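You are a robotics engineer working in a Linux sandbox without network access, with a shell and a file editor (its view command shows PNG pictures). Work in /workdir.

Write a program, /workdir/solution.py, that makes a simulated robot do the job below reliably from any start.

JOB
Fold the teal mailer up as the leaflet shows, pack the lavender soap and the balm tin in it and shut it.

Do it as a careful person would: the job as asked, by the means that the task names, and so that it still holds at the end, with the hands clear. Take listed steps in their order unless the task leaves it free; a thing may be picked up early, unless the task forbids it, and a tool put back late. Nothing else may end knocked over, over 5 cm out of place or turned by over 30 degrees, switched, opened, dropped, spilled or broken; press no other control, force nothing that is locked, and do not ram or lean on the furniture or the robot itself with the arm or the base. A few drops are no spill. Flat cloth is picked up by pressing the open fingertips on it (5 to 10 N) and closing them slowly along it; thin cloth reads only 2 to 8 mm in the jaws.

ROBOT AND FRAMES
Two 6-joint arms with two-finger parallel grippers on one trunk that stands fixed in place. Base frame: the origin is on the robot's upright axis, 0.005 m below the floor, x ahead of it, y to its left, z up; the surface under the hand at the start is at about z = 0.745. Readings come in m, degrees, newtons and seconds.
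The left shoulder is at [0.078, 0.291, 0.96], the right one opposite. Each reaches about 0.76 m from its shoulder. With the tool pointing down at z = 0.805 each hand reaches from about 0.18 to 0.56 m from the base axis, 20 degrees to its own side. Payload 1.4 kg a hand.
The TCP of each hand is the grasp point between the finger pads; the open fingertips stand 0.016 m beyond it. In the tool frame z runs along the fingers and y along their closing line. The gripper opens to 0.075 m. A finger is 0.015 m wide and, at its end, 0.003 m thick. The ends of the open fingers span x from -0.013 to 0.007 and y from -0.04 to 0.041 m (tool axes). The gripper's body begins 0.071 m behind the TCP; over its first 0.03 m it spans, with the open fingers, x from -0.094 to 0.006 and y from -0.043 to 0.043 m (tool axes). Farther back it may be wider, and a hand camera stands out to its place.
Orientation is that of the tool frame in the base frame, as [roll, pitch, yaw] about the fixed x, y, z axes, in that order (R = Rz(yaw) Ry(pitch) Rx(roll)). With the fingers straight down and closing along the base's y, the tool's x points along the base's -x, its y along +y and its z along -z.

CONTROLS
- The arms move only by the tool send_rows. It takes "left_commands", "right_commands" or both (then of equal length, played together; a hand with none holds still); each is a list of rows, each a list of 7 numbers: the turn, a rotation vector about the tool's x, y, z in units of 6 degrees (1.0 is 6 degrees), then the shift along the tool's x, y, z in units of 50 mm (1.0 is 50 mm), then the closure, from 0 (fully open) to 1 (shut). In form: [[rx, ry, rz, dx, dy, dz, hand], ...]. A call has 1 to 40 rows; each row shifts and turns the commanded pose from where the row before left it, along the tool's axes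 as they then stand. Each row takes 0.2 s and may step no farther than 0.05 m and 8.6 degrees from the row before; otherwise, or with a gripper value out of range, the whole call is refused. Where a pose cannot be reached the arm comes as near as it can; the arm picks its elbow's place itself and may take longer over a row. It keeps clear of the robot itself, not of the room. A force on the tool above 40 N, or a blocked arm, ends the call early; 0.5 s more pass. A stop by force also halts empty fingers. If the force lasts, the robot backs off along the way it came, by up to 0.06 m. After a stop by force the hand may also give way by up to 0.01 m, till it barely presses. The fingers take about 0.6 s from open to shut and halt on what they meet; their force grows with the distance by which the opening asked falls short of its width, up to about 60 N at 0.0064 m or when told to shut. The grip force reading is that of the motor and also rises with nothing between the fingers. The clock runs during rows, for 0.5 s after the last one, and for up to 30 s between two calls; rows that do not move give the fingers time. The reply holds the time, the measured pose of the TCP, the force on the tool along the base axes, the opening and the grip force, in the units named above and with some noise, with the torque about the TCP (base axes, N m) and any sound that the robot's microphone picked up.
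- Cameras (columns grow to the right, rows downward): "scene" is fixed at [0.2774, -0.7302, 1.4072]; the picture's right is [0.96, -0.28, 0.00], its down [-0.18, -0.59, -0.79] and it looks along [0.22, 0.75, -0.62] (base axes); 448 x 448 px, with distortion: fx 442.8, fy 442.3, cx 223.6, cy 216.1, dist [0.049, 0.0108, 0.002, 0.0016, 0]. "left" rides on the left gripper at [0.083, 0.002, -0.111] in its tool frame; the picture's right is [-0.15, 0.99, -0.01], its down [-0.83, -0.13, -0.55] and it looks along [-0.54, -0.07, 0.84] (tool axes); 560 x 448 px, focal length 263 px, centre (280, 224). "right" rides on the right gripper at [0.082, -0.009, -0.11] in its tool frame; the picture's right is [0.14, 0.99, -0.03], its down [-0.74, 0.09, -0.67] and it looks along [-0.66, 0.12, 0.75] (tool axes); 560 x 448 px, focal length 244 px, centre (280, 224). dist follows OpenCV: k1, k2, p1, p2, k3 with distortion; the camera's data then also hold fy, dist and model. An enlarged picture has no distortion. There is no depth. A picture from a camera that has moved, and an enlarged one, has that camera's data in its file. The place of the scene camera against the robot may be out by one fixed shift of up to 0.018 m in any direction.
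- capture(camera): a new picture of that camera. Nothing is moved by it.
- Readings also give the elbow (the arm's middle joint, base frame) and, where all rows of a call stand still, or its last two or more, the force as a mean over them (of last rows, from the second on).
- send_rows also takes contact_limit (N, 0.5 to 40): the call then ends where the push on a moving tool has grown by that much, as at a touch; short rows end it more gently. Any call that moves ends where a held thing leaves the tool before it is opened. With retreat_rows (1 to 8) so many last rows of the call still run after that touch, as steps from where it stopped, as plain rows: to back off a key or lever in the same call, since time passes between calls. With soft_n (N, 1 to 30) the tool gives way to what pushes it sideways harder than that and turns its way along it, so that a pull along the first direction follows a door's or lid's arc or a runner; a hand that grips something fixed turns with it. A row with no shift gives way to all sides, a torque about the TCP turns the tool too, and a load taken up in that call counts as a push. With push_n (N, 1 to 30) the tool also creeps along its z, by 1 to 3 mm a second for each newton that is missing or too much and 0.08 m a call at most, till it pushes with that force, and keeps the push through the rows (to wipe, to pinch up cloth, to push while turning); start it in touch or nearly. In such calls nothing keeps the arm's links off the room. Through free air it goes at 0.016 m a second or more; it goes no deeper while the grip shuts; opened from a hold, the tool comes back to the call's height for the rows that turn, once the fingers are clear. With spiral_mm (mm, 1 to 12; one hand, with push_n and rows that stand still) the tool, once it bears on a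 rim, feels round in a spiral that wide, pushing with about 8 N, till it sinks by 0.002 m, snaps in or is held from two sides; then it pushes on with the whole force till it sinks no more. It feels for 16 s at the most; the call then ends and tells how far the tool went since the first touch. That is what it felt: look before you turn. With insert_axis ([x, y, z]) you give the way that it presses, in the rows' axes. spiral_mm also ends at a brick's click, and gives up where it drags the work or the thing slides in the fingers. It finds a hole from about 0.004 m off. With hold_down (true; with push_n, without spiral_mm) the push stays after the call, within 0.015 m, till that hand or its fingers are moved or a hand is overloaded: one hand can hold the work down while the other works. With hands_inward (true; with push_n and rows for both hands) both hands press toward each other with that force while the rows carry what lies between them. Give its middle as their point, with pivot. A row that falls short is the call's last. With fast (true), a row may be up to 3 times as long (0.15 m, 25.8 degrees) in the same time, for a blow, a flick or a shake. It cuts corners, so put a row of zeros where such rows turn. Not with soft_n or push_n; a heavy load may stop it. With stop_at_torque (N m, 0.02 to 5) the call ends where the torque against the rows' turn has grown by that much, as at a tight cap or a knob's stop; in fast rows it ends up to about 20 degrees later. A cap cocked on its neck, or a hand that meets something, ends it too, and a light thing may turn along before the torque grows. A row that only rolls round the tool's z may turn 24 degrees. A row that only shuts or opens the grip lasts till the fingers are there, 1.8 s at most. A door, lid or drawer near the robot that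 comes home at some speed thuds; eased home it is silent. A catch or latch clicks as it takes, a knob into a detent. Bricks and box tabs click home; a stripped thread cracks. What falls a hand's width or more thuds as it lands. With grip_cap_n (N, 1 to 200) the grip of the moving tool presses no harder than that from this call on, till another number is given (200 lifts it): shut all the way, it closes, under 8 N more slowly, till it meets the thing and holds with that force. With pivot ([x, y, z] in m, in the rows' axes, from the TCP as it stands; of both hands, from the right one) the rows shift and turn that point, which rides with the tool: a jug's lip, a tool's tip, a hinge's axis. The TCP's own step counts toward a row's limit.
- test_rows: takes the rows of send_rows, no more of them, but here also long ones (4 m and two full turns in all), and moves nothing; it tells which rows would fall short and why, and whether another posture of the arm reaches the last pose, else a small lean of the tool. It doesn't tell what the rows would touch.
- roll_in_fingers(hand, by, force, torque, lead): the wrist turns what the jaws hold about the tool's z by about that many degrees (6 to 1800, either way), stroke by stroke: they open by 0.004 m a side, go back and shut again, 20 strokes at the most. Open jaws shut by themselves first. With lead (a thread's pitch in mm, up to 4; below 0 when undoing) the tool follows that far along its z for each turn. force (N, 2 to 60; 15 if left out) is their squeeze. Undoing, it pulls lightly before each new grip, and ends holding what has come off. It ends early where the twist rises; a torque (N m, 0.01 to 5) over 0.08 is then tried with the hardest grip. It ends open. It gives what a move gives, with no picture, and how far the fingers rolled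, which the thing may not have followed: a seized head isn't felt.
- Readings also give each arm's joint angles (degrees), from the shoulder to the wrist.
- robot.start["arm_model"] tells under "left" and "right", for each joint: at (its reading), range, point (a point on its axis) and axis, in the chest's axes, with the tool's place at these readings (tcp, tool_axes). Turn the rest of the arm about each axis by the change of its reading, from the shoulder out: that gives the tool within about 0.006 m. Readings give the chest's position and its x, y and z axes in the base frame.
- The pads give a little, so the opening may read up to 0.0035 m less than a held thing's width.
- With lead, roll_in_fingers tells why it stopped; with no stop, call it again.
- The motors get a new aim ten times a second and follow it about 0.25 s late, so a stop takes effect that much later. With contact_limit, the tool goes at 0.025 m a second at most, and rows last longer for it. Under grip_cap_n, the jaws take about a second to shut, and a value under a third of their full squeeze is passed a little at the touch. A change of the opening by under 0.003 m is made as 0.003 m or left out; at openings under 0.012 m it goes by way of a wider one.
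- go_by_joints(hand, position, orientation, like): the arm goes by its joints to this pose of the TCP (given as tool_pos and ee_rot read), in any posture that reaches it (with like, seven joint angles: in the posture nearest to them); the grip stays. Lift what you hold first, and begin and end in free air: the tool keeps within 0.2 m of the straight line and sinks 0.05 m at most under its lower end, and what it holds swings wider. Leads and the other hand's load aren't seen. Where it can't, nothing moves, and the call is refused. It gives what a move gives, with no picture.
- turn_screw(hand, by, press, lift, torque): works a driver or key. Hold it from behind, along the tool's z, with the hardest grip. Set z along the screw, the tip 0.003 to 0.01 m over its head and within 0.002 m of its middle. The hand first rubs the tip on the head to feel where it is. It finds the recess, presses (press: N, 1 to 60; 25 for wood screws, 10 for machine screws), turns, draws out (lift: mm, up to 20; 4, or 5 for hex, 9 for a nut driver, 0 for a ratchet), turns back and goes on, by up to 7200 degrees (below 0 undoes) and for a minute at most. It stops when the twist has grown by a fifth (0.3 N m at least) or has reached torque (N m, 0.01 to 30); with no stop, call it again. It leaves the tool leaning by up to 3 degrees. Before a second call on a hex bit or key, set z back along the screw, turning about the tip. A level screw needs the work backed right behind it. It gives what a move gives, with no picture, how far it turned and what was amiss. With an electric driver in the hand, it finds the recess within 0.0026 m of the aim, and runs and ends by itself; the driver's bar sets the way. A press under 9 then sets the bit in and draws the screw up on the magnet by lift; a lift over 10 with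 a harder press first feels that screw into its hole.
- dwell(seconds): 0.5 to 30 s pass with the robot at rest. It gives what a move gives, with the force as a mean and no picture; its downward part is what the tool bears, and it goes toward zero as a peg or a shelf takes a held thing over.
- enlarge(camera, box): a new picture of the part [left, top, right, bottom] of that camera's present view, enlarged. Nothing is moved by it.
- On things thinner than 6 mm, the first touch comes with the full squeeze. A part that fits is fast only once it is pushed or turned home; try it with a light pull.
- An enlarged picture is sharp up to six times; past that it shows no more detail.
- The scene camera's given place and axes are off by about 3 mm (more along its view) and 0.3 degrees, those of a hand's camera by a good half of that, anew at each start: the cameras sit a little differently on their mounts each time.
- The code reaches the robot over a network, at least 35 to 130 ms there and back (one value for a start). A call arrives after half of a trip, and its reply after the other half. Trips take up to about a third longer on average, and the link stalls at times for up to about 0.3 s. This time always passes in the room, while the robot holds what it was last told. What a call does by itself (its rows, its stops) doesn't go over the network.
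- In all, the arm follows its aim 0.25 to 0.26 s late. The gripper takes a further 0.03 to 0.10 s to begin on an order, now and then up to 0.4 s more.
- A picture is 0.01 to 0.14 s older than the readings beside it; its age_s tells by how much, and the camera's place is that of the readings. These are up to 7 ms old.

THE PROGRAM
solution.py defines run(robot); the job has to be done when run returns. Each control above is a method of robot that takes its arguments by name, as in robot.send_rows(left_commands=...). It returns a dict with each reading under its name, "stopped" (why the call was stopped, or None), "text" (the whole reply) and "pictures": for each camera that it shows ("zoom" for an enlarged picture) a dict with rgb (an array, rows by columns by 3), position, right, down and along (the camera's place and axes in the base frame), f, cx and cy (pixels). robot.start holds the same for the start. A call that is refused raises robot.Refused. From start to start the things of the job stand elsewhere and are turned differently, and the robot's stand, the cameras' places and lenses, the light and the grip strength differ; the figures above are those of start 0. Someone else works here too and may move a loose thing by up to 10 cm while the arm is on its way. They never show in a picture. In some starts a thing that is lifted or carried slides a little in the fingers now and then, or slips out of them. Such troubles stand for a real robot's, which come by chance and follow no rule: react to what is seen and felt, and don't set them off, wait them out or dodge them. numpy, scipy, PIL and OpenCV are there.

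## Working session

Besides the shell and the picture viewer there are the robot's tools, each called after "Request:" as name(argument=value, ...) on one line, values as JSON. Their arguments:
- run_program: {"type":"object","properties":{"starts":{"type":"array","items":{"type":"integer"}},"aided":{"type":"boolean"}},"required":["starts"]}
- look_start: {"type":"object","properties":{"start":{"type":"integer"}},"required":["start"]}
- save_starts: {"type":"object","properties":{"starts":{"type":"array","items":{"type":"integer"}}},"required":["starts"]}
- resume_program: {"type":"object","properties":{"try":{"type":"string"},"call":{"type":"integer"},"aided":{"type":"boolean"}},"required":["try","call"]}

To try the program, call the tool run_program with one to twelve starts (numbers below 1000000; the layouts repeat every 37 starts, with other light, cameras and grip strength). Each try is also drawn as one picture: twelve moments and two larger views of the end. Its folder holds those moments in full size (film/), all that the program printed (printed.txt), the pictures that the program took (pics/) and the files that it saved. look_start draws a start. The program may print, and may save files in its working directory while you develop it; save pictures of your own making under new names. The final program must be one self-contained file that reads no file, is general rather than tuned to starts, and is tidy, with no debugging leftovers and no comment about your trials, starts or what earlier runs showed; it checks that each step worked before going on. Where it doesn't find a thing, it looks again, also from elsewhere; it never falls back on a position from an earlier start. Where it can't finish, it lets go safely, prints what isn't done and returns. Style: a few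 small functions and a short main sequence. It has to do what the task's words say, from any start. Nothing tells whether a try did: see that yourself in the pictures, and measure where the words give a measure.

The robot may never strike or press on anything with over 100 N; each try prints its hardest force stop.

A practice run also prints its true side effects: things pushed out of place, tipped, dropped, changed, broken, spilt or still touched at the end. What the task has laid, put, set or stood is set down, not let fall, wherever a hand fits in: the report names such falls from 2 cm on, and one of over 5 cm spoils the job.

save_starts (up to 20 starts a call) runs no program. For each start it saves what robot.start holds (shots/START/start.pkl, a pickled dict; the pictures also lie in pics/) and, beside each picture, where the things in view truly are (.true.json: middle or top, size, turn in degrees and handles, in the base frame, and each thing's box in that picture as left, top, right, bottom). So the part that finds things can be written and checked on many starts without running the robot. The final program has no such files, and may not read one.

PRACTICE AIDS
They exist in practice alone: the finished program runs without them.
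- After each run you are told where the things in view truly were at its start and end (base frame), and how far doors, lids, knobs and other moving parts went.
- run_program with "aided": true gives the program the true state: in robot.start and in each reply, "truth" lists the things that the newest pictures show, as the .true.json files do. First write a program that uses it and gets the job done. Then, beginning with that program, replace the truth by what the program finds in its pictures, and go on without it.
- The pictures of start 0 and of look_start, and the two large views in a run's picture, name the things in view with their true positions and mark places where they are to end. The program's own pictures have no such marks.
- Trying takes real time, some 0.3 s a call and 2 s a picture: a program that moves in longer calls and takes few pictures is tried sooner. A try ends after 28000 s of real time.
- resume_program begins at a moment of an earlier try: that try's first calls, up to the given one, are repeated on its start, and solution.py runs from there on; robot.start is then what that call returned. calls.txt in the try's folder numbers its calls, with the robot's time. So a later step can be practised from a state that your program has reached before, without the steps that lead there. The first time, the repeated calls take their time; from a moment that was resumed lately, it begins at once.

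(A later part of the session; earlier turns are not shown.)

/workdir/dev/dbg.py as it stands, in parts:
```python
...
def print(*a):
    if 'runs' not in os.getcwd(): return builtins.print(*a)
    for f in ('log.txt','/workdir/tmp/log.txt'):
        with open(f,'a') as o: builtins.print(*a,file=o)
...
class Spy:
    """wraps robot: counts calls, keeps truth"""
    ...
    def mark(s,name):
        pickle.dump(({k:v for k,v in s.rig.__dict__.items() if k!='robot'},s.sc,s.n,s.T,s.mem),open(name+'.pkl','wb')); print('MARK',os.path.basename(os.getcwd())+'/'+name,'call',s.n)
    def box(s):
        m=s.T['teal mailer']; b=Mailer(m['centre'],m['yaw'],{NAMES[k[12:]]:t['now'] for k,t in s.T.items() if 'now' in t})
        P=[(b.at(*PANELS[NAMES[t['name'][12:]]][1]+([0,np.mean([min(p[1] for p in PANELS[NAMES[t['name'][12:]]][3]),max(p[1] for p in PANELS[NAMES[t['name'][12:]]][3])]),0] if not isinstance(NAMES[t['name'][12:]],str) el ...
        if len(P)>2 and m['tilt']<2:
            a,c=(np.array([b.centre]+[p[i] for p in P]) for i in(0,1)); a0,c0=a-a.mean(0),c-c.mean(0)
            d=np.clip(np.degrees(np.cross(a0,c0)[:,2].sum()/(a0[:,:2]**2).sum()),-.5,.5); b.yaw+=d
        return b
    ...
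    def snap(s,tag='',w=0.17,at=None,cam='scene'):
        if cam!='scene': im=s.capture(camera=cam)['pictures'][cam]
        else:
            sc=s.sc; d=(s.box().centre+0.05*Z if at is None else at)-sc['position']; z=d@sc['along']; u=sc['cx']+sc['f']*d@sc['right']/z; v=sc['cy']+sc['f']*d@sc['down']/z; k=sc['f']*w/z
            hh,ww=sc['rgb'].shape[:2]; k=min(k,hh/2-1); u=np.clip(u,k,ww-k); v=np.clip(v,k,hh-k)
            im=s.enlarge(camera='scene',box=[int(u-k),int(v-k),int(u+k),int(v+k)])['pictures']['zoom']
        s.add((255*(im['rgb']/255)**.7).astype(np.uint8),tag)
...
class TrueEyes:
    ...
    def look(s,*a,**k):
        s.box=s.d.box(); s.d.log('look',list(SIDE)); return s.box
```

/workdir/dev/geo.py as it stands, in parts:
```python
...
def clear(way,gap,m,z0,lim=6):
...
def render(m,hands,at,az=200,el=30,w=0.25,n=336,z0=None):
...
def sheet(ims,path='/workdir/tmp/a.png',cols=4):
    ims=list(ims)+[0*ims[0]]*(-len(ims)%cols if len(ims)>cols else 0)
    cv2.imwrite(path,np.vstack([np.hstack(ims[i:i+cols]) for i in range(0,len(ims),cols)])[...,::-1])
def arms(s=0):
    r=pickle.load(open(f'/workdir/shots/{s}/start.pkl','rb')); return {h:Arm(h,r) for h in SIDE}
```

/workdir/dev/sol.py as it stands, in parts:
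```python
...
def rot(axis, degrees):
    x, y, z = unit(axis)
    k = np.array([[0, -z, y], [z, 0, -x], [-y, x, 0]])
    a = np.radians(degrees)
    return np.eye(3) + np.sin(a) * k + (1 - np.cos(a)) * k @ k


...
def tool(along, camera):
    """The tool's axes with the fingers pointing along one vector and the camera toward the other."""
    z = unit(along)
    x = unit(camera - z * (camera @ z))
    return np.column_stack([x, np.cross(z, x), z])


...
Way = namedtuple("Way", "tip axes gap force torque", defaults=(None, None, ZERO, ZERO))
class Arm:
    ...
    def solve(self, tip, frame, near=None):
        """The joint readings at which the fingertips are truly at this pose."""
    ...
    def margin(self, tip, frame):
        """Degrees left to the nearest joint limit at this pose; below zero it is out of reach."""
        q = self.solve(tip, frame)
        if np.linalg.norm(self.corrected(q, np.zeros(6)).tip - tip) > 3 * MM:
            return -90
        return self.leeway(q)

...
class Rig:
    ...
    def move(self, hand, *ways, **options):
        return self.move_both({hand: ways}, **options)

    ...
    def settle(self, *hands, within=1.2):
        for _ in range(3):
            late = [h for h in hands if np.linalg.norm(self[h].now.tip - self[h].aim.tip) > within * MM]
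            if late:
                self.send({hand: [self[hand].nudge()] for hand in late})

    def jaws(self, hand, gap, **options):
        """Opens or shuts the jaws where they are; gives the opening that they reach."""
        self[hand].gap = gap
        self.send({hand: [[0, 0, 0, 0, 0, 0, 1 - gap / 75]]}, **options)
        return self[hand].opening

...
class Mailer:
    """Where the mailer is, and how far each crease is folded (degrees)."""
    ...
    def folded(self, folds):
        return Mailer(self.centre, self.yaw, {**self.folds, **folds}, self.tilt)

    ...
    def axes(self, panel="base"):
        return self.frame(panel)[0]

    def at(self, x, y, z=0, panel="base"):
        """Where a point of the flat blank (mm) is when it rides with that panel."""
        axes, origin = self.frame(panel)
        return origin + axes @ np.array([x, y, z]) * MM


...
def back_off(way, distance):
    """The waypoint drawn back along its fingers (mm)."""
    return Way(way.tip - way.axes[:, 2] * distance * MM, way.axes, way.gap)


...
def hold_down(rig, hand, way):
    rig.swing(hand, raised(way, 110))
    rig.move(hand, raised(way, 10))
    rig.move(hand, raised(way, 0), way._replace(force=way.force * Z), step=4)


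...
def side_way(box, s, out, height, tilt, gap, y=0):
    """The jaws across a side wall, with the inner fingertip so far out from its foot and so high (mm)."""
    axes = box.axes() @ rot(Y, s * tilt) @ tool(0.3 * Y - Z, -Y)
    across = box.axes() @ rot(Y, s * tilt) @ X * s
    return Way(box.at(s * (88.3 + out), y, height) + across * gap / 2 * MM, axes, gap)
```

View /workdir/tmp/sheet0.png

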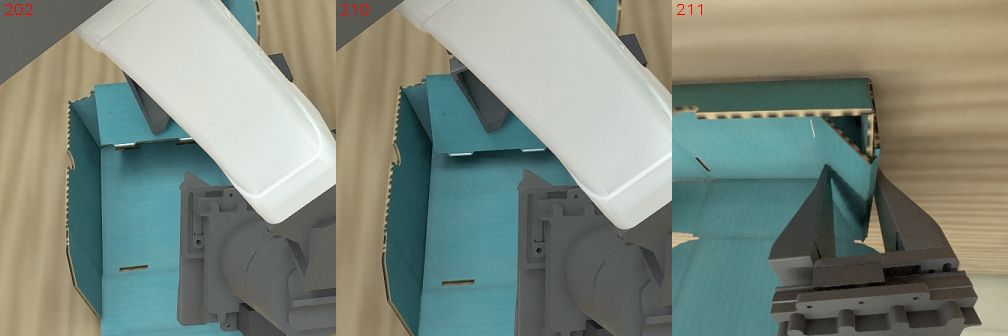

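```bash
cd /workdir; cat > solution.py <<'E'
import sys; sys.path.insert(0,'/workdir/dev')
from dbg import *
def run(robot):
    d=Spy(robot,'048_start0/b'); rig=d.rig; eyes=TrueEyes(d); box=eyes.box; s=-1; h='left'; o='right'; d.verbose=True
    W=lambda *a,f=(0,0): side_way(box,s,*a)._replace(force=box.axes()@[-s*f[0],0,-f[1]])
    rig.jaws(h,0,grip_cap_n=60)
    for i in range(10):
        g=rig[h].opening
        rig.move(h,*[W(-g+2,22,g/8,g,f=(0,12))._replace(gap=0)]*38,step=2)
    d.snap(w=.13); d.snap(cam='left'); d.mark('b')
E
```

```text
(no output)
```

Request:
resume_program(try="048_start0", call=211, aided=true)

```text
start 0: the program ran to its end; ended at 507 s after 13 calls; force stops 0; side effects: gift left side is still touched; gift left inner is still touched; picture: runs/049_start0/film.png
truly, at the start (base frame, m): teal mailer middle [0.424, 0.087, 0.747], turned 111.0 degrees; lavender soap middle [0.304, -0.266, 0.756], turned 176.0 degrees; teal mailer inside top [0.421, 0.086, 0.748], turned 111.0 degrees; balm tin middle [0.436, 0.391, 0.754], turned -72.0 degrees; teal mailer right back ear middle [0.304, 0.159, 0.747], turned to 0.0 degrees (shut 90.0, open 0.0); teal mailer right lid wing middle [0.224, 0.119, 0.747], turned to 0.0 degrees (shut 90.0, open 0.0); teal mailer right outer wall middle [0.382, 0.201, 0.747], turned to -0.0 degrees (shut 90.0, open 0.0); teal mailer right wall top middle [0.369, 0.234, 0.747], turned to 0.0 degrees (shut 90.0, open 0.0); teal mailer back wall middle [0.341, 0.056, 0.747], turned to -0.0 degrees (shut 90.0, open 0.0); teal mailer left lid wing middle [0.295, -0.07, 0.747], turned to 0.0 degrees (shut 90.0, open 0.0); teal mailer right inner wall middle [0.357, 0.267, 0.747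], turned to 0.0 degrees (shut 90.0, open 0.0); teal mailer lid middle [0.259, 0.025, 0.747], turned to -0.0 degrees (shut 90.0, open 0.0); teal mailer tuck flap middle [0.181, -0.005, 0.747], turned to -0.0 degrees (shut 90.0, open 0.0); teal mailer left back ear middle [0.381, -0.047, 0.747], turned to 0.0 degrees (shut 90.0, open 0.0); teal mailer right front ear middle [0.468, 0.221, 0.747], turned to -0.0 degrees (shut 90.0, open 0.0); teal mailer front wall middle [0.507, 0.119, 0.747], turned to 0.0 degrees (shut 90.0, open 0.0)
truly, at the end (base frame, m): teal mailer middle [0.38, -0.012, 0.748], turned -101.0 degrees; lavender soap middle [0.475, -0.416, 0.756], turned 143.0 degrees; teal mailer inside top [0.384, -0.013, 0.75], turned -101.0 degrees; teal mailer left inner wall middle [0.396, 0.069, 0.783], turned to 120.4 degrees (shut 90.0, open 0.0); teal mailer left outer wall middle [0.397, 0.075, 0.78], turned to 90.4 degrees (shut 90.0, open 0.0); teal mailer right lid wing middle [0.432, -0.123, 0.869], turned to 1.4 degrees (shut 90.0, open 0.0); teal mailer left wall top middle [0.396, 0.072, 0.814], turned to 59.2 degrees (shut 90.0, open 0.0); teal mailer left front ear middle [0.361, 0.079, 0.781], turned to 89.9 degrees (shut 90.0, open 0.0); teal mailer left back ear middle [0.432, 0.065, 0.781], turned to 89.9 degrees (shut 90.0, open 0.0); teal mailer right back ear middle [0.419, -0.131, 0.781], turned to -1.1 degrees (shut 90.0, open 0.0); teal mailer front wall middle [0.32, 0.0, 0.78], turned to 81.5 degrees (shut 90.0, open 0.0); teal mailer lid middle [0.452, -0.024, 0.867], turned to 0.6 degrees (shut 90.0, open 0.0); teal mailer back wall middle [0.44, -0.023, 0.781], turned to 81.5 degrees (shut 90.0, open 0.0); teal mailer left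 lid wing middle [0.472, 0.075, 0.866], turned to 0.4 degrees (shut 90.0, open 0.0); teal mailer right outer wall middle [0.356, -0.131, 0.75], turned to -0.0 degrees (shut 90.0, open 0.0); teal mailer right wall top middle [0.349, -0.166, 0.751], turned to 0.1 degrees (shut 90.0, open 0.0)
truly, parts that move: teal mailer right back ear turns from 90 (shut) to 0 (open) degrees: 0 at the start, -1.2 to 0 on the way, -1.1 at the end; teal mailer right lid wing turns from 90 (shut) to 0 (open) degrees: 0 at the start, 0 to 1.5 on the way, 1.4 at the end; teal mailer right outer wall turns from 90 (shut) to 0 (open) degrees: -0 at the start, -0 to -0 on the way, -0 at the end; teal mailer right wall top turns from 90 (shut) to 0 (open) degrees: 0 at the start, 0 to 0.1 on the way, 0.1 at the end; teal mailer back wall turns from 90 (shut) to 0 (open) degrees: -0 at the start, -0 to 83.1 on the way, 81.5 at the end; teal mailer left lid wing turns from 90 (shut) to 0 (open) degrees: 0 at the start, 0 to 0.4 on the way, 0.4 at the end; teal mailer right inner wall turns from 90 (shut) to 0 (open) degrees: 0 at the start, 0 to 0 on the way, 0 at the end; teal mailer lid turns from 90 (shut) to 0 (open) degrees: -0 at the start, -0 to 0.6 on the way, 0.6 at the end
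```

```bash
cd /workdir; cat tmp/log.txt
```

```text
[212] . box[379 -13 750] y-101 t2 l[-80 -4 26] e[-2 0 8] f[-3 -1 16] g18.0 F74 B80 w+2 fe-90 be-90 o-90 t-42 i-122
[213] . box[379 -13 749] y-101 t1 l[-85 -3 26] e[-3 -3 6] f[-1 0 17] g8.1 F77 B81 w+2 fe-90 be-90 o-90 t-56 i-123
[214] . box[379 -13 749] y-101 t1 l[-86 -2 26] e[0 -2 6] f[0 0 14] g8.1 F80 B81 w+2 fe-90 be-90 o-90 t-57 i-122
[215] . box[379 -13 749] y-101 t1 l[-86 -2 26] e[0 -2 6] f[0 -1 14] g8.1 F81 B81 w+2 fe-90 be-90 o-90 t-58 i-122
[216] . box[379 -13 749] y-101 t1 l[-86 -3 26] e[0 -2 6] f[0 -1 14] g8.1 F81 B81 w+2 fe-90 be-90 o-90 t-58 i-121
[217] . box[379 -12 749] y-101 t1 l[-85 -2 25] e[0 -2 5] f[-1 -1 14] g8.1 F81 B81 w+2 fe-90 be-90 o-90 t-58 i-121
[218] . box[379 -12 749] y-101 t1 l[-85 -2 25] e[0 -2 5] f[0 -1 14] g8.1 F81 B81 w+2 fe-90 be-90 o-90 t-59 i-121
[219] . box[380 -12 749] y-101 t1 l[-85 -3 25] e[0 -2 5] f[0 -1 14] g8.1 F81 B81 w+2 fe-90 be-90 o-90 t-59 i-121
[220] . box[380 -12 749] y-101 t1 l[-85 -3 25] e[0 -2 5] f[-1 -1 14] g8.1 F81 B81 fe-90 be-90 o-90 t-59 i-121
[221] . box[380 -12 748] y-101 t1 l[-85 -3 26] e[0 -2 5] f[0 -1 14] g8.1 F81 B82 fe-90 be-90 o-90 t-59 i-120
[222] . box[380 -12 748] y-101 t1 l[-85 -3 26] e[0 -2 5] f[-1 -1 14] g8.1 F81 B82 fe-90 be-90 o-90 t-59 i-120
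MARK 049_start0/b call 224
```

View /workdir/tmp/sheet0.png

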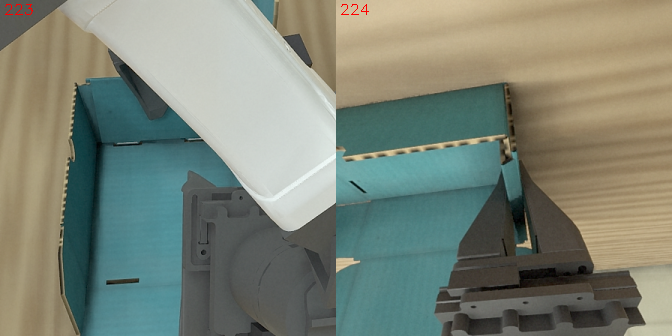

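```bash
cd /workdir
cat > solution.py <<'E'
import sys; sys.path.insert(0,'/workdir/dev')
from dbg import *
def run(robot):
    d=Spy(robot,'049_start0/b'); rig=d.rig; eyes=TrueEyes(d); box=eyes.box; s=-1; h='left'; o='right'; d.verbose=True
    box.centre[2]=.747
    W=lambda *a,f=(0,0): side_way(box,s,*a)._replace(force=box.axes()@[-s*f[0],0,-f[1]])
    rig.move(h,W(-5,26,0,8)._replace(gap=0))
    rig.jaws(h,13); rig.jaws(h,13); rig.jaws(h,18); rig.jaws(h,25); d.snap(cam='left')
    rig.jaws(h,13)
    b=box
    F=lambda a,x=105,z=0,f=0:Way(b.folded({'back':a}).at(x,165,z,('wing',1)),b.folded({'back':80}).axes('lid')@tool(-X-.6*Y,Y),50,b.axes()@[0,-f,0])
    rig.move(o,F(92,z=25,f=2),step=8)
    rig.jaws(h,0,grip_cap_n=15); rig.jaws(h,0)
    for f in (5,10,20):
        rig.move(h,*[W(-5,24,0,8,f=(0,f))._replace(gap=0)]*5)
    d.snap(w=.13); d.snap(cam='left')
    r=d.dwell(seconds=1); print(r['text'][:300],r['text'][-400:], list(r))
    d.mark('b')
E
```

```text
(no output)
```

Request:
resume_program(try="049_start0", call=224, aided=true)

```text
start 0: the program ran to its end; ended at 523 s after 16 calls; force stops 0; side effects: gift right dust is still touched; gift left side is still touched; gift left inner is still touched; gift flap is still touched; picture: runs/050_start0/film.png
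truly, at the start (base frame, m): teal mailer middle [0.424, 0.087, 0.747], turned 111.0 degrees; lavender soap middle [0.304, -0.266, 0.756], turned 176.0 degrees; teal mailer inside top [0.421, 0.086, 0.748], turned 111.0 degrees; balm tin middle [0.436, 0.391, 0.754], turned -72.0 degrees; teal mailer right back ear middle [0.304, 0.159, 0.747], turned to 0.0 degrees (shut 90.0, open 0.0); teal mailer right lid wing middle [0.224, 0.119, 0.747], turned to 0.0 degrees (shut 90.0, open 0.0); teal mailer right outer wall middle [0.382, 0.201, 0.747], turned to -0.0 degrees (shut 90.0, open 0.0); teal mailer right wall top middle [0.369, 0.234, 0.747], turned to 0.0 degrees (shut 90.0, open 0.0); teal mailer back wall middle [0.341, 0.056, 0.747], turned to -0.0 degrees (shut 90.0, open 0.0); teal mailer left lid wing middle [0.295, -0.07, 0.747], turned to 0.0 degrees (shut 90.0, open 0.0); teal mailer right inner wall middle [0.357, 0.267, 0.747], turned to 0.0 degrees (shut 90.0, open 0.0); teal mailer lid middle [0.259, 0.025, 0.747], turned to -0.0 degrees (shut 90.0, open 0.0); teal mailer tuck flap middle [0.181, -0.005, 0.747], turned to -0.0 degrees (shut 90.0, open 0.0); teal mailer left back ear middle [0.381, -0.047, 0.747], turned to 0.0 degrees (shut 90.0, open 0.0); teal mailer right front ear middle [0.468, 0.221, 0.747], turned to -0.0 degrees (shut 90.0, open 0.0); teal mailer front wall middle [0.507, 0.119, 0.747], turned to 0.0 degrees (shut 90.0, open 0.0)
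truly, at the end (base frame, m): teal mailer middle [0.369, -0.004, 0.747], turned -107.0 degrees; lavender soap middle [0.475, -0.416, 0.756], turned 143.0 degrees; teal mailer inside top [0.373, -0.005, 0.748], turned -107.0 degrees; teal mailer left outer wall middle [0.394, 0.081, 0.78], turned to 90.4 degrees (shut 90.0, open 0.0); teal mailer left inner wall middle [0.393, 0.075, 0.783], turned to 118.7 degrees (shut 90.0, open 0.0); teal mailer left front ear middle [0.359, 0.088, 0.781], turned to 90.0 degrees (shut 90.0, open 0.0); teal mailer right lid wing middle [0.41, -0.122, 0.866], turned to 2.4 degrees (shut 90.0, open 0.0); teal mailer left wall top middle [0.393, 0.077, 0.814], turned to 60.9 degrees (shut 90.0, open 0.0); teal mailer left back ear middle [0.428, 0.067, 0.781], turned to 90.0 degrees (shut 90.0, open 0.0); teal mailer right back ear middle [0.396, -0.127, 0.778], turned to -1.1 degrees (shut 90.0, open 0.0); teal mailer front wall middle [0.31, 0.014, 0.779], turned to 81.3 degrees (shut 90.0, open 0.0); teal mailer back wall middle [0.428, -0.022, 0.779], turned to 81.3 degrees (shut 90.0, open 0.0); teal mailer left lid wing middle [0.469, 0.072, 0.866], turned to 0.4 degrees (shut 90.0, open 0.0); teal mailer lid middle [0.44, -0.025, 0.866], turned to 0.8 degrees (shut 90.0, open 0.0); teal mailer right outer wall middle [0.334, -0.12, 0.747], turned to 0.0 degrees (shut 90.0, open 0.0); teal mailer right wall top middle [0.324, -0.154, 0.747], turned to 0.0 degrees (shut 90.0, open 0.0)
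truly, parts that move: teal mailer right back ear turns from 90 (shut) to 0 (open) degrees: 0 at the start, -1.2 to 0 on the way, -1.1 at the end; teal mailer right lid wing turns from 90 (shut) to 0 (open) degrees: 0 at the start, 0 to 2.4 on the way, 2.4 at the end; teal mailer right outer wall turns from 90 (shut) to 0 (open) degrees: -0 at the start, -0 to 0.1 on the way, 0 at the end; teal mailer right wall top turns from 90 (shut) to 0 (open) degrees: 0 at the start, 0 to 0.1 on the way, 0 at the end; teal mailer back wall turns from 90 (shut) to 0 (open) degrees: -0 at the start, -0 to 81.5 on the way, 81.3 at the end; teal mailer left lid wing turns from 90 (shut) to 0 (open) degrees: 0 at the start, 0 to 0.4 on the way, 0.4 at the end; teal mailer right inner wall turns from 90 (shut) to 0 (open) degrees: 0 at the start, 0 to 0 on the way, 0 at the end; teal mailer lid turns from 90 (shut) to 0 (open) degrees: -0 at the start, -0 to 1.9 on the way, 0.8 at the end
```

```bash
cd /workdir; cat tmp/log.txt
```

```text
[225] . box[379 -12 748] y-101 t1 l[-86 -1 28] e[2 -2 3] f[-1 -1 4] g8.1 F82 B82 fe-90 be-90 o-90 t-59 i-120
[226] . box[380 -9 747] y-102 t0 l[-83 -2 29] e[2 -2 3] f[0 0 2] g13.3 F81 B82 fe-90 be-90 o-90 t-56 i-117
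[227] . box[380 -9 747] y-102 t0 l[-83 -2 29] e[1 -2 3] f[1 0 0] g13.3 F81 B82 fe-90 be-90 o-90 t-56 i-117
[228] . box[380 -6 747] y-102 t0 l[-82 -2 29] e[0 -2 3] f[1 0 0] g15.9 F81 B81 fe-90 be-90 o-90 t-52 i-118
[229] . box[380 -2 747] y-102 t0 l[-78 -2 29] e[-1 -2 3] f[0 1 1] g24.9 F81 B81 fe-89 be-89 o-89 t-48 i-110
[231] . box[379 -7 747] y-102 t0 l[-84 -2 29] e[-1 -3 3] f[0 1 0] g11.9 F81 B81 fe-90 be-90 o-90 t-54 i-121
[232] . box[367 -3 747] y-108 t0 r[106 46 104] e[1 -8 -4] f[0 1 -1] g49.9 F81 B81 L2 w+2 fe-90 be-90 o-90 t-56 i-120
[233] . box[369 -4 747] y-107 t0 l[-85 -2 29] e[-2 -6 3] f[0 0 2] g9.9 F81 B81 L2 w+2 fe-90 be-90 o-90 t-58 i-121
[234] . box[369 -4 747] y-107 t0 l[-85 -2 29] e[-3 -6 3] f[0 1 0] g9.9 F81 B81 w+2 fe-90 be-90 o-90 t-59 i-120
[235] . box[369 -4 747] y-107 t0 l[-85 -2 27] e[-3 -6 3] f[0 -1 10] g9.9 F81 B81 L2 w+2 fe-90 be-90 o-90 t-60 i-120
[236] . box[369 -4 747] y-107 t0 l[-84 -2 26] e[-2 -7 2] f[0 -2 14] g9.9 F81 B81 L2 w+2 fe-90 be-90 o-90 t-60 i-119
[237] . box[369 -4 747] y-107 t0 l[-84 -4 19] e[-1 -8 -5] f[1 1 16] g10.1 F81 B81 w+2 fe-90 be-90 o-90 t-61 i-119
time_s: 523.5
left_tool_pos: [0.3856, 0.0785, 0.7781]
left_ee_rot: [177.5, 15.7, 167.4]
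left_wrist_force: [1.2, -0.9, 15.7]
left_mean force: [0.4, -0.51, 15.44]
left_wrist_torque: [0.02, -0.08, -0.25]
left_finger_gap: 0.0099
left_finger_force: 10.1
left_joint angles: [35.3, 36.0, 0.0, 104.7, 25.7, 9 2.1, 0.2, -0.3]
right_mean force: [2.1, -0.39, -0.93]
right_wrist_torque: [-0.01, -0.01, -0.03]
right_finger_gap: 0.0499
right_finger_force: 0.8
right_joint angles: [2.3, 28.8, 0.0, 131.5, 9.1, 33.0, 108.6]
right_elbow: [0.2069, -0.2941, 1.1911]
chest position: [-0.0001, 0.0001, 0.96]
chest axes: [[1.0, 0.0, 0.0002], [0.0, 1.0, 0.0001], [-0.0002, -0.0001, 1.0]]
stops so far: 1, the hardest at 40 N ['stopped', 'text', 'time_s', 'left_tool_pos', 'left_ee_rot', 'left_wrist_force', 'left_mean force', 'left_wrist_torque', 'left_finger_gap', 'left_finger_force', 'left_joint angles', 'left_elbow', 'right_tool_pos', 'right_ee_rot', 'right_wrist_force', 'right_mean force', 'right_wrist_torque', 'right_finger_gap', 'right_finger_force', 'right_joint angles', 'right_elbow', 'chest position', 'chest axes', 'stops so far', 'truth', 'pictures']
MARK 050_start0/b call 240
```

View /workdir/tmp/sheet0.png

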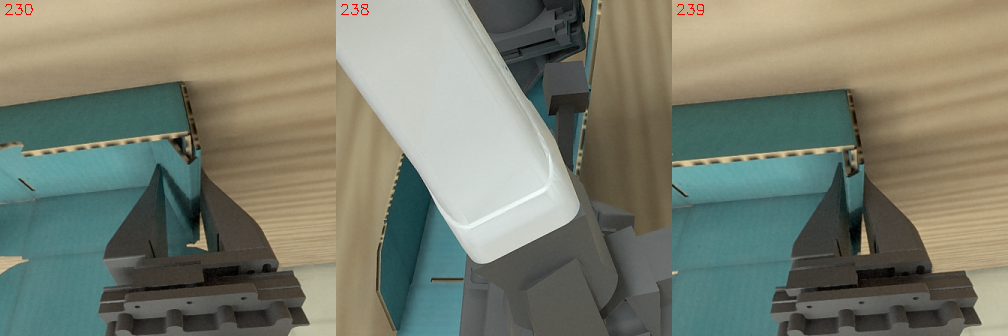

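```bash
cd /workdir; cat > tmp/t2.py <<'E'
import sys; sys.path.insert(0,'/workdir/dev')
from dbg import *
A=arms(0); box=Mailer([.380,-.012,.747],-101,{'front':81,'back':81,('outer',-1):90,('top',-1):60,('inner',-1):120,('front ear',-1):90,('back ear',-1):90})
print(np.degrees(A['left'].limits))
ims=[]
for lean in (17,30,40,45):
    w=Way(box.at(-85,22,10),box.axes()@rot(X,lean)@tool(-Z,-Y))
    print(lean,round(A['left'].margin(w.tip,w.axes)),np.degrees(A['left'].solve(w.tip,w.axes)).round().astype(int),clear(w,10,box,.745,12))
    ims.append(render(box,[(w,10)],box.centre+.1*Z,-101,5,.2))
sheet(ims)
E
python3 tmp/t2.py; ls runs/050_start0/pics | tail -4
```

```text
[[-146.3  171.3]
 [ -86.3  116.3]
 [  21.   173.3]
 [ -86.3   86.3]
 [   3.7  176.3]
 [-116.3  116.3]]
17 62 [34 40 99 25 97 22] ['f1:table 10', 'f1:base 5', 'f1:back 8', 'f1:lid 11', 'f1:back ear- 3', 'f1:outer- 0', 'f1:inner- 6', 'f1:wing- 12', 'F1:back 7', 'F1:lid 11', 'F1:front ear- 12', 'F1:back ear- 3', 'F1:outer- 0', 'F1:top- 0', 'F1:inner- 6', 'F1:wing- -3', 'f-1:table 10', 'f-1:base 5', 'f-1:back 8', 'f-1:lid 9', 'f-1:back ear- 4', 'f-1:outer- 7', 'f-1:inner- 1', 'f-1:wing- 12', 'F-1:back 7', 'F-1:lid -3', 'F-1:front ear- 12', 'F-1:back ear- 3', 'F-1:outer- 7', 'F-1:top- 1', 'F-1:inner- 1', 'F-1:wing- -3', 'plate:lid -13', 'plate:outer- 11', 'plate:top- 9', 'plate:inner- 9', 'plate:wing- -14', 'motor:lid 10', 'motor:wing- 9']
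30 58 [ 36  33 115   3 102  22] ['f1:table 9', 'f1:base 4', 'f1:front ear- 7', 'f1:back ear- 3', 'f1:outer- 0', 'f1:top- 5', 'f1:inner- 6', 'F1:front ear- 3', 'F1:back ear- 3', 'F1:outer- 0', 'F1:top- 0', 'F1:inner- 6', 'f-1:table 9', 'f-1:base 4', 'f-1:front ear- 7', 'f-1:back ear- 4', 'f-1:outer- 7', 'f-1:top- 6', 'f-1:inner- 1', 'F-1:front ear- 3', 'F-1:back ear- 3', 'F-1:outer- 7', 'F-1:top- 1', 'F-1:inner- 1', 'plate:lid 6', 'plate:front ear- 9', 'plate:outer- 5', 'plate:top- 2', 'plate:inner- 3', 'plate:wing- 5']
40 47 [ 38  31 126 -14 107  21] ['f1:table 8', 'f1:base 3', 'f1:front ear- 4', 'f1:back ear- 3', 'f1:outer- 0', 'f1:top- 4', 'f1:inner- 6', 'F1:front ear- 4', 'F1:back ear- 3', 'F1:outer- 0', 'F1:top- 0', 'F1:inner- 6', 'f-1:table 8', 'f-1:base 4', 'f-1:front ear- 4', 'f-1:back ear- 4', 'f-1:outer- 7', 'f-1:top- 5', 'f-1:inner- 1', 'F-1:front ear- 3', 'F-1:back ear- 3', 'F-1:outer- 7', 'F-1:top- 1', 'F-1:inner- 1', 'plate:front ear- 1', 'plate:outer- -2', 'plate:top- -3', 'plate:inner- -3']
45 43 [ 39  31 131 -24 110  21] ['f1:table 8', 'f1:base 3', 'f1:front ear- 4', 'f1:back ear- 3', 'f1:outer- 0', 'f1:top- 4', 'f1:inner- 6', 'F1:front ear- 4', 'F1:back ear- 3', 'F1:outer- 0', 'F1:top- 0', 'F1:inner- 6', 'f-1:table 8', 'f-1:base 4', 'f-1:front ear- 4', 'f-1:back ear- 3', 'f-1:outer- 7', 'f-1:top- 4', 'f-1:inner- 1', 'F-1:front ear- 3', 'F-1:back ear- 4', 'F-1:outer- 7', 'F-1:top- 1', 'F-1:inner- 1', 'plate:front ear- -4', 'plate:outer- -5', 'plate:top- -8', 'plate:inner- -7']
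297_zoom.json
297_zoom.png
298_left.json
298_left.png
```

View /workdir/tmp/a.png

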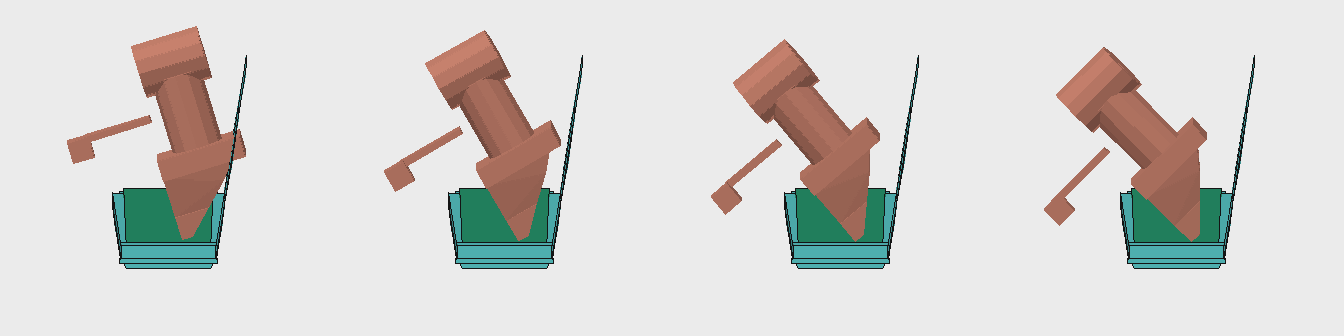

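```bash
cd /workdir; cat > solution.py <<'E'
import sys; sys.path.insert(0,'/workdir/dev')
from dbg import *
def run(robot):
    d=Spy(robot,'050_start0/b'); rig=d.rig; eyes=TrueEyes(d); box=eyes.box; s=-1; h='left'; o='right'; d.verbose=True
    W=lambda y,z,lean,f=0,g=12: Way(box.at(-85.3,y,z),box.axes()@rot(X,lean)@tool(-Z,-Y),g,-f*Z)
    rig.move(h,rig[h].now); rig.jaws(h,16); rig.jaws(h,12)
    rig.move(h,W(0,24,20),W(25,24,45)); d.snap(w=.13)
    for z,f in ((16,2),(12,6),(10,12),(9,20),(8,28)):
        rig.move(h,*[W(25,z,45,f)]*8,step=2)
    d.snap(w=.13); d.snap(cam='left')
    rig.jaws(h,0,grip_cap_n=15); rig.jaws(h,0)
    rig.move(h,*[W(25,8,45,28,0)]*20,step=2)
    rig.move(h,rig[h].now); rig.jaws(h,25); d.snap(cam='left')
    d.mark('b')
E
```

```text
(no output)
```

Request:
resume_program(try="050_start0", call=240, aided=true)

```text
start 0: the program ran to its end; ended at 548 s after 18 calls; force stops 0; side effects: gift is still touched; gift left inner is still touched; gift left front ear is still touched; gift does not stay where it was left; picture: runs/051_start0/film.png
truly, at the start (base frame, m): teal mailer middle [0.424, 0.087, 0.747], turned 111.0 degrees; lavender soap middle [0.304, -0.266, 0.756], turned 176.0 degrees; teal mailer inside top [0.421, 0.086, 0.748], turned 111.0 degrees; balm tin middle [0.436, 0.391, 0.754], turned -72.0 degrees; teal mailer right back ear middle [0.304, 0.159, 0.747], turned to 0.0 degrees (shut 90.0, open 0.0); teal mailer right lid wing middle [0.224, 0.119, 0.747], turned to 0.0 degrees (shut 90.0, open 0.0); teal mailer right outer wall middle [0.382, 0.201, 0.747], turned to -0.0 degrees (shut 90.0, open 0.0); teal mailer right wall top middle [0.369, 0.234, 0.747], turned to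 0.0 degrees (shut 90.0, open 0.0); teal mailer back wall middle [0.341, 0.056, 0.747], turned to -0.0 degrees (shut 90.0, open 0.0); teal mailer left lid wing middle [0.295, -0.07, 0.747], turned to 0.0 degrees (shut 90.0, open 0.0); teal mailer right inner wall middle [0.357, 0.267, 0.747], turned to 0.0 degrees (shut 90.0, open 0.0); teal mailer lid middle [0.259, 0.025, 0.747], turned to -0.0 degrees (shut 90.0, open 0.0); teal mailer tuck flap middle [0.181, -0.005, 0.747], turned to -0.0 degrees (shut 90.0, open 0.0); teal mailer left back ear middle [0.381, -0.047, 0.747], turned to 0.0 degrees (shut 90.0, open 0.0); teal mailer right front ear middle [0.468, 0.221, 0.747], turned to -0.0 degrees (shut 90.0, open 0.0); teal mailer front wall middle [0.507, 0.119, 0.747], turned to 0.0 degrees (shut 90.0, open 0.0)
truly, at the end (base frame, m): teal mailer middle [0.38, -0.004, 0.756], turned -113.0 degrees; lavender soap middle [0.475, -0.416, 0.756], turned 143.0 degrees; teal mailer inside top [0.383, -0.006, 0.758], turned -113.0 degrees; balm tin middle [0.436, 0.391, 0.754], turned -72.0 degrees; teal mailer left outer wall middle [0.414, 0.08, 0.781], turned to 89.8 degrees (shut 90.0, open 0.0); teal mailer left inner wall middle [0.41, 0.07, 0.787], turned to 113.3 degrees (shut 90.0, open 0.0); teal mailer right lid wing middle [0.407, -0.114, 0.885], turned to 1.3 degrees (shut 90.0, open 0.0); teal mailer left wall top middle [0.413, 0.08, 0.816], turned to 56.8 degrees (shut 90.0, open 0.0); teal mailer right back ear middle [0.394, -0.126, 0.798], turned to -1.1 degrees (shut 90.0, open 0.0); teal mailer front wall middle [0.323, 0.022, 0.785], turned to 81.0 degrees (shut 90.0, open 0.0); teal mailer right outer wall middle [0.333, -0.115, 0.765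], turned to -0.4 degrees (shut 90.0, open 0.0); teal mailer right wall top middle [0.319, -0.148, 0.768], turned to 0.0 degrees (shut 90.0, open 0.0); teal mailer back wall middle [0.436, -0.025, 0.79], turned to 81.3 degrees (shut 90.0, open 0.0); teal mailer right inner wall middle [0.305, -0.181, 0.771], turned to -0.0 degrees (shut 90.0, open 0.0); teal mailer lid middle [0.447, -0.022, 0.877], turned to 1.9 degrees (shut 90.0, open 0.0); teal mailer right front ear middle [0.28, -0.079, 0.793], turned to -0.7 degrees (shut 90.0, open 0.0)
truly, parts that move: teal mailer right back ear turns from 90 (shut) to 0 (open) degrees: 0 at the start, -1.1 to 0 on the way, -1.1 at the end; teal mailer right lid wing turns from 90 (shut) to 0 (open) degrees: 0 at the start, 0 to 2.5 on the way, 1.3 at the end; teal mailer right outer wall turns from 90 (shut) to 0 (open) degrees: -0 at the start, -0.4 to 0.4 on the way, -0.4 at the end; teal mailer right wall top turns from 90 (shut) to 0 (open) degrees: 0 at the start, 0 to 0.1 on the way, 0 at the end; teal mailer back wall turns from 90 (shut) to 0 (open) degrees: -0 at the start, -0 to 81.8 on the way, 81.3 at the end; teal mailer left lid wing turns from 90 (shut) to 0 (open) degrees: 0 at the start, 0 to 0.4 on the way, 0.3 at the end; teal mailer right inner wall turns from 90 (shut) to 0 (open) degrees: 0 at the start, 0 to 0 on the way, -0 at the end; teal mailer lid turns from 90 (shut) to 0 (open) degrees: -0 at the start, -0 to 3.5 on the way, 1.9 at the end
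```

```bash
cd /workdir; cat tmp/log.txt
```

```text
[241] . box[369 -4 747] y-107 t0 l[-83 -3 17] e[1 0 -2] f[-2 0 5] g9.6 F81 B81 w+2 fe-90 be-90 o-90 t-61 i-119
[242] . box[369 -2 747] y-107 t0 l[-80 -3 16] e[1 0 -2] f[0 -1 1] g15.9 F81 B81 fe-90 be-90 o-90 t-56 i-117
[243] . box[368 -3 747] y-106 t0 l[-82 -3 16] e[1 -1 -2] f[0 1 1] g10.7 F81 B81 fe-90 be-90 o-90 t-58 i-120
[244] . box[378 -2 748] y-110 t1 l[-84 0 13] e[-2 -12 -10] f[0 -1 2] g10.7 F81 B81 w+2 fe-90 be-90 o-90 t-59 i-120
[246] . box[382 -5 748] y-112 t1 l[-84 1 12] e[-1 -4 -3] f[-1 -1 4] g10.7 F81 B82 L2 w+2 fe-90 be-90 o-90 t-61 i-119
[247] . box[382 -5 747] y-112 t0 l[-84 0 10] e[-1 -4 -2] f[-1 0 9] g10.7 F81 B82 L3 w+2 fe-90 be-90 o-90 t-61 i-119
[248] . box[382 -5 747] y-112 t0 l[-83 -2 8] e[0 -6 -2] f[-2 0 15] g10.7 F82 B82 L3 w+2 fe-90 be-90 o-90 t-61 i-119
[249] . box[382 -5 747] y-112 t0 l[-84 -7 4] e[-1 -11 -5] f[-1 0 23] g10.7 F82 B82 L3 w+2 fe-90 be-90 o-90 t-61 i-119
   # 250 {'left hand out of reach, approached as far as the arm can': "row 2 (row 2: the arm would meet the robot's body; short by 0.007 m and 1.0 degrees)"}
[250] . box[382 -5 747] y-112 t0 l[-84 -10 0] e[-1 -14 -8] f[-2 2 31] g10.7 F82 B82 L3 w+2 fe-90 be-90 o-90 t-61 i-119
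[253] . box[382 -5 747] y-112 t0 l[-84 -10 0] e[-1 -14 -8] f[-3 2 31] g9.6 F82 B82 L3 w+2 fe-90 be-90 o-90 t-61 i-119
[254] . box[382 -5 747] y-112 t0 l[-84 -10 0] e[-1 -14 -8] f[-2 1 30] g9.3 F82 B82 L3 w+2 fe-90 be-90 o-90 t-61 i-119
[255] . box[382 -5 747] y-112 t0 l[-84 -10 -1] e[-1 -14 -9] f[-1 -1 32] g9.3 F82 B82 L4 w+2 fe-90 be-90 o-90 t-61 i-119
[256] . box[382 -5 747] y-112 t0 l[-84 -6 5] e[0 3 6] f[1 6 16] g9.3 F82 B82 L4 w+2 fe-90 be-90 o-90 t-61 i-119
[257] . box[380 -4 756] y-113 t5 l[-81 -10 -5] e[3 -1 5] f[1 4 18] g25.2 F81 B81 L2 fe-90 be-90 o-90 t-57 i-113
MARK 051_start0/b call 258
```

View /workdir/tmp/sheet0.png

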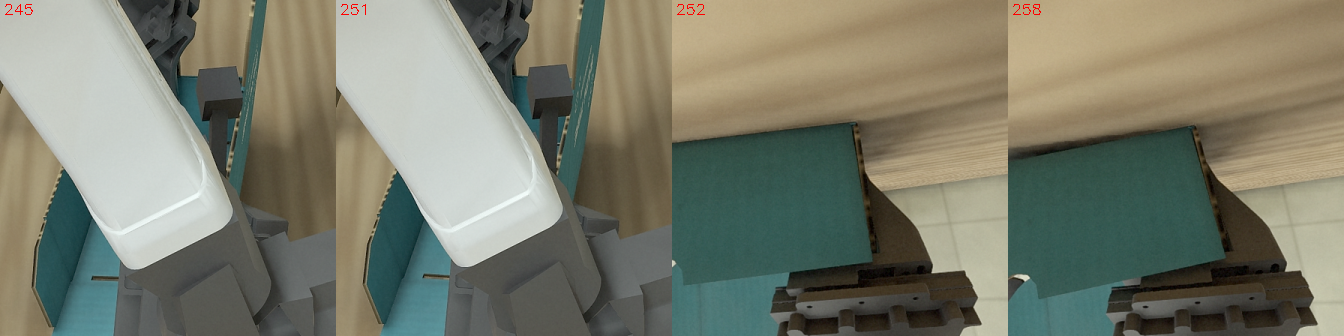

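```bash
cd /workdir; cat > solution.py <<'E'
import sys; sys.path.insert(0,'/workdir/dev')
from dbg import *
def run(robot):
    d=Spy(robot,'049_start0/b'); rig=d.rig; eyes=TrueEyes(d); box=eyes.box; s=-1; h='left'; o='right'
    box.centre[2]=.747
    rig.move(o,back_off(rig[o].aim,80)); 
    hold_down(rig,o,Way(box.at(125,0),box.axes()@tool(-Z-.4*X,X),0,-25*Z)); d.verbose=True
    box=eyes.look(); box.centre[2]=.747
    W=lambda y,z,lean,f=0,g=13: Way(box.at(-85.3,y,z),box.axes()@rot(X,lean)@tool(-Z,-Y),g,-f*Z)
    rig.move(h,W(0,26,17,g=0)); rig.jaws(h,16); rig.jaws(h,13)
    rig.move(h,W(0,26,20),W(35,26,45)); rig.settle(h); d.snap(w=.13); d.mark('a')
    for z,f in ((16,2),(12,6),(10,12),(9,20),(8,28)):
        rig.move(h,*[W(35,z,45,f)]*8,step=2)
    d.snap(w=.13); d.snap(cam='left'); d.snap(cam='right')
    rig.jaws(h,0,grip_cap_n=15); rig.jaws(h,0)
    rig.move(h,*[W(35,8,45,28,0)]*20,step=2); d.mark('b')
    rig.move(h,W(35,12,45,0,0)); rig.jaws(h,25); d.snap(cam='right')
E
```

```text
(no output)
```

Request:
resume_program(try="049_start0", call=224, aided=true)

```text
start 0: the program ran to its end; ended at 546 s after 26 calls; force stops 0; side effects: gift right side is still touched; gift left roll is still touched; picture: runs/052_start0/film.png
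truly, at the start (base frame, m): teal mailer middle [0.424, 0.087, 0.747], turned 111.0 degrees; lavender soap middle [0.304, -0.266, 0.756], turned 176.0 degrees; teal mailer inside top [0.421, 0.086, 0.748], turned 111.0 degrees; balm tin middle [0.436, 0.391, 0.754], turned -72.0 degrees; teal mailer right back ear middle [0.304, 0.159, 0.747], turned to 0.0 degrees (shut 90.0, open 0.0); teal mailer right lid wing middle [0.224, 0.119, 0.747], turned to 0.0 degrees (shut 90.0, open 0.0); teal mailer right outer wall middle [0.382, 0.201, 0.747], turned to -0.0 degrees (shut 90.0, open 0.0); teal mailer right wall top middle [0.369, 0.234, 0.747], turned to 0.0 degrees (shut 90.0, open 0.0); teal mailer back wall middle [0.341, 0.056, 0.747], turned to -0.0 degrees (shut 90.0, open 0.0); teal mailer left lid wing middle [0.295, -0.07, 0.747], turned to 0.0 degrees (shut 90.0, open 0.0); teal mailer right inner wall middle [0.357, 0.267, 0.747], turned to 0.0 degrees (shut 90.0, open 0.0); teal mailer lid middle [0.259, 0.025, 0.747], turned to -0.0 degrees (shut 90.0, open 0.0); teal mailer tuck flap middle [0.181, -0.005, 0.747], turned to -0.0 degrees (shut 90.0, open 0.0); teal mailer left back ear middle [0.381, -0.047, 0.747], turned to 0.0 degrees (shut 90.0, open 0.0); teal mailer right front ear middle [0.468, 0.221, 0.747], turned to -0.0 degrees (shut 90.0, open 0.0); teal mailer front wall middle [0.507, 0.119, 0.747], turned to 0.0 degrees (shut 90.0, open 0.0)
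truly, at the end (base frame, m): teal mailer middle [0.384, -0.012, 0.747], turned -103.0 degrees; lavender soap middle [0.475, -0.416, 0.756], turned 143.0 degrees; balm tin middle [0.436, 0.391, 0.754], turned -72.0 degrees; teal mailer left inner wall middle [0.402, 0.066, 0.782], turned to 106.8 degrees (shut 90.0, open 0.0); teal mailer left back ear middle [0.438, 0.063, 0.781], turned to 89.4 degrees (shut 90.0, open 0.0); teal mailer left outer wall middle [0.403, 0.074, 0.78], turned to 89.6 degrees (shut 90.0, open 0.0); teal mailer right outer wall middle [0.358, -0.13, 0.747], turned to -0.0 degrees (shut 90.0, open 0.0); teal mailer right wall top middle [0.35, -0.165, 0.747], turned to 1.3 degrees (shut 90.0, open 0.0); teal mailer left wall top middle [0.403, 0.071, 0.813], turned to 70.0 degrees (shut 90.0, open 0.0); teal mailer left front ear middle [0.368, 0.079, 0.781], turned to 89.4 degrees (shut 90.0, open 0.0); teal mailer right inner wall middle [0.342, -0.2, 0.748], turned to 1.1 degrees (shut 90.0, open 0.0); teal mailer right back ear middle [0.42, -0.133, 0.778], turned to -1.1 degrees (shut 90.0, open 0.0); teal mailer right front ear middle [0.3, -0.106, 0.778], turned to -0.7 degrees (shut 90.0, open 0.0); teal mailer back wall middle [0.443, -0.026, 0.779], turned to 82.2 degrees (shut 90.0, open 0.0); teal mailer left lid wing middle [0.476, 0.07, 0.866], turned to 0.3 degrees (shut 90.0, open 0.0); teal mailer front wall middle [0.325, 0.001, 0.779], turned to 82.2 degrees (shut 90.0, open 0.0)
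truly, parts that move: teal mailer right back ear turns from 90 (shut) to 0 (open) degrees: 0 at the start, -1.1 to 0 on the way, -1.1 at the end; teal mailer right lid wing turns from 90 (shut) to 0 (open) degrees: 0 at the start, 0 to 1.4 on the way, 1.4 at the end; teal mailer right outer wall turns from 90 (shut) to 0 (open) degrees: -0 at the start, -0.4 to 1.1 on the way, -0 at the end; teal mailer right wall top turns from 90 (shut) to 0 (open) degrees: 0 at the start, 0 to 1.5 on the way, 1.3 at the end; teal mailer back wall turns from 90 (shut) to 0 (open) degrees: -0 at the start, -0 to 82.2 on the way, 82.2 at the end; teal mailer left lid wing turns from 90 (shut) to 0 (open) degrees: 0 at the start, 0 to 0.4 on the way, 0.3 at the end; teal mailer right inner wall turns from 90 (shut) to 0 (open) degrees: 0 at the start, 0 to 1.1 on the way, 1.1 at the end; teal mailer lid turns from 90 (shut) to 0 (open) degrees: -0 at the start, -0 to 0.6 on the way, 0.6 at the end
```

```bash
cd /workdir; cat tmp/log.txt
```

```text
[228] look box[380 -12 747] y-101 t0 l[-85 -3 27] e[0 -2 5] f[2 0 14] g8.4 r[125 -2 2] e[0 -2 2] f[0 -1 16] g0.0 F82 B82 t+2 fe-90 be-90 o-90 t-59 i-121
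[229] . box[380 -12 747] y-101 t0 l[-84 -2 29] e[1 -2 3] f[2 3 4] g8.4 F82 B82 fe-90 be-90 o-90 t-59 i-121
[230] . box[380 -12 747] y-101 t0 l[-84 -2 29] e[2 -2 3] f[2 1 1] g16.5 F82 B82 fe-90 be-90 o-90 t-57 i-117
[231] . box[380 -12 747] y-101 t0 l[-84 -2 29] e[2 -2 3] f[2 2 0] g13.6 F82 B82 fe-90 be-90 o-90 t-57 i-119
[232] . box[383 -12 747] y-102 t0 l[-83 18 17] e[2 -12 -9] f[1 -1 0] g13.3 F81 B81 fe-90 be-90 o-90 t-56 i-119
[233] . box[383 -12 747] y-102 t0 l[-83 23 21] e[3 -7 -5] f[0 -1 0] g13.3 F81 B81 fe-90 be-90 o-90 t-55 i-120
[234] . box[384 -12 748] y-103 t1 l[-83 29 24] e[2 0 -1] f[2 -2 0] g13.3 F81 B81 fe-90 be-90 o-90 t-54 i-120
[235] . box[384 -12 749] y-103 t1 l[-83 30 26] e[2 1 2] f[2 0 -1] g13.3 F81 B81 fe-90 be-90 o-90 t-54 i-120
MARK 052_start0/a call 236
[237] . box[384 -12 747] y-103 t0 l[-84 31 19] e[2 2 3] f[1 -1 5] g13.3 F81 B81 fe-90 be-90 o-90 t-56 i-120
[238] . box[384 -12 747] y-103 t0 l[-83 30 17] e[2 1 5] f[1 -4 14] g13.3 F82 B82 fe-90 be-90 o-90 t-61 i-115
[239] . box[384 -12 747] y-103 t0 l[-84 29 16] e[1 0 6] f[2 -4 21] g13.3 F82 B82 fe-90 be-90 o-90 t-64 i-111
[240] . box[384 -12 747] y-103 t0 l[-86 23 8] e[0 -6 -1] f[3 -1 25] g13.0 F82 B82 fe-90 be-90 o-90 t-67 i-109
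[241] . box[384 -12 747] y-103 t0 l[-85 21 6] e[0 -8 -2] f[2 0 35] g13.0 F82 B82 fe-90 be-90 o-90 t-70 i-106
[245] . box[384 -12 747] y-103 t0 l[-85 21 6] e[0 -8 -2] f[-1 -3 35] g12.2 F82 B82 fe-90 be-90 o-90 t-70 i-106
[246] . box[384 -12 747] y-103 t0 l[-85 21 6] e[0 -8 -2] f[0 -3 35] g12.2 F82 B82 fe-90 be-90 o-90 t-70 i-107
[247] . box[384 -12 747] y-103 t0 l[-86 21 6] e[0 -8 -2] f[-1 -3 38] g11.9 F82 B82 fe-90 be-90 o-90 t-70 i-107
MARK 052_start0/b call 247
[248] . box[384 -12 747] y-103 t0 l[-86 24 12] e[0 -5 0] f[3 2 19] g11.6 F82 B82 fe-90 be-90 o-90 t-70 i-107
[249] . box[384 -12 747] y-103 t0 l[-81 24 12] e[4 -6 0] f[6 5 18] g24.1 F82 B82 fe-89 be-89 o-90 t-70 i-107
```

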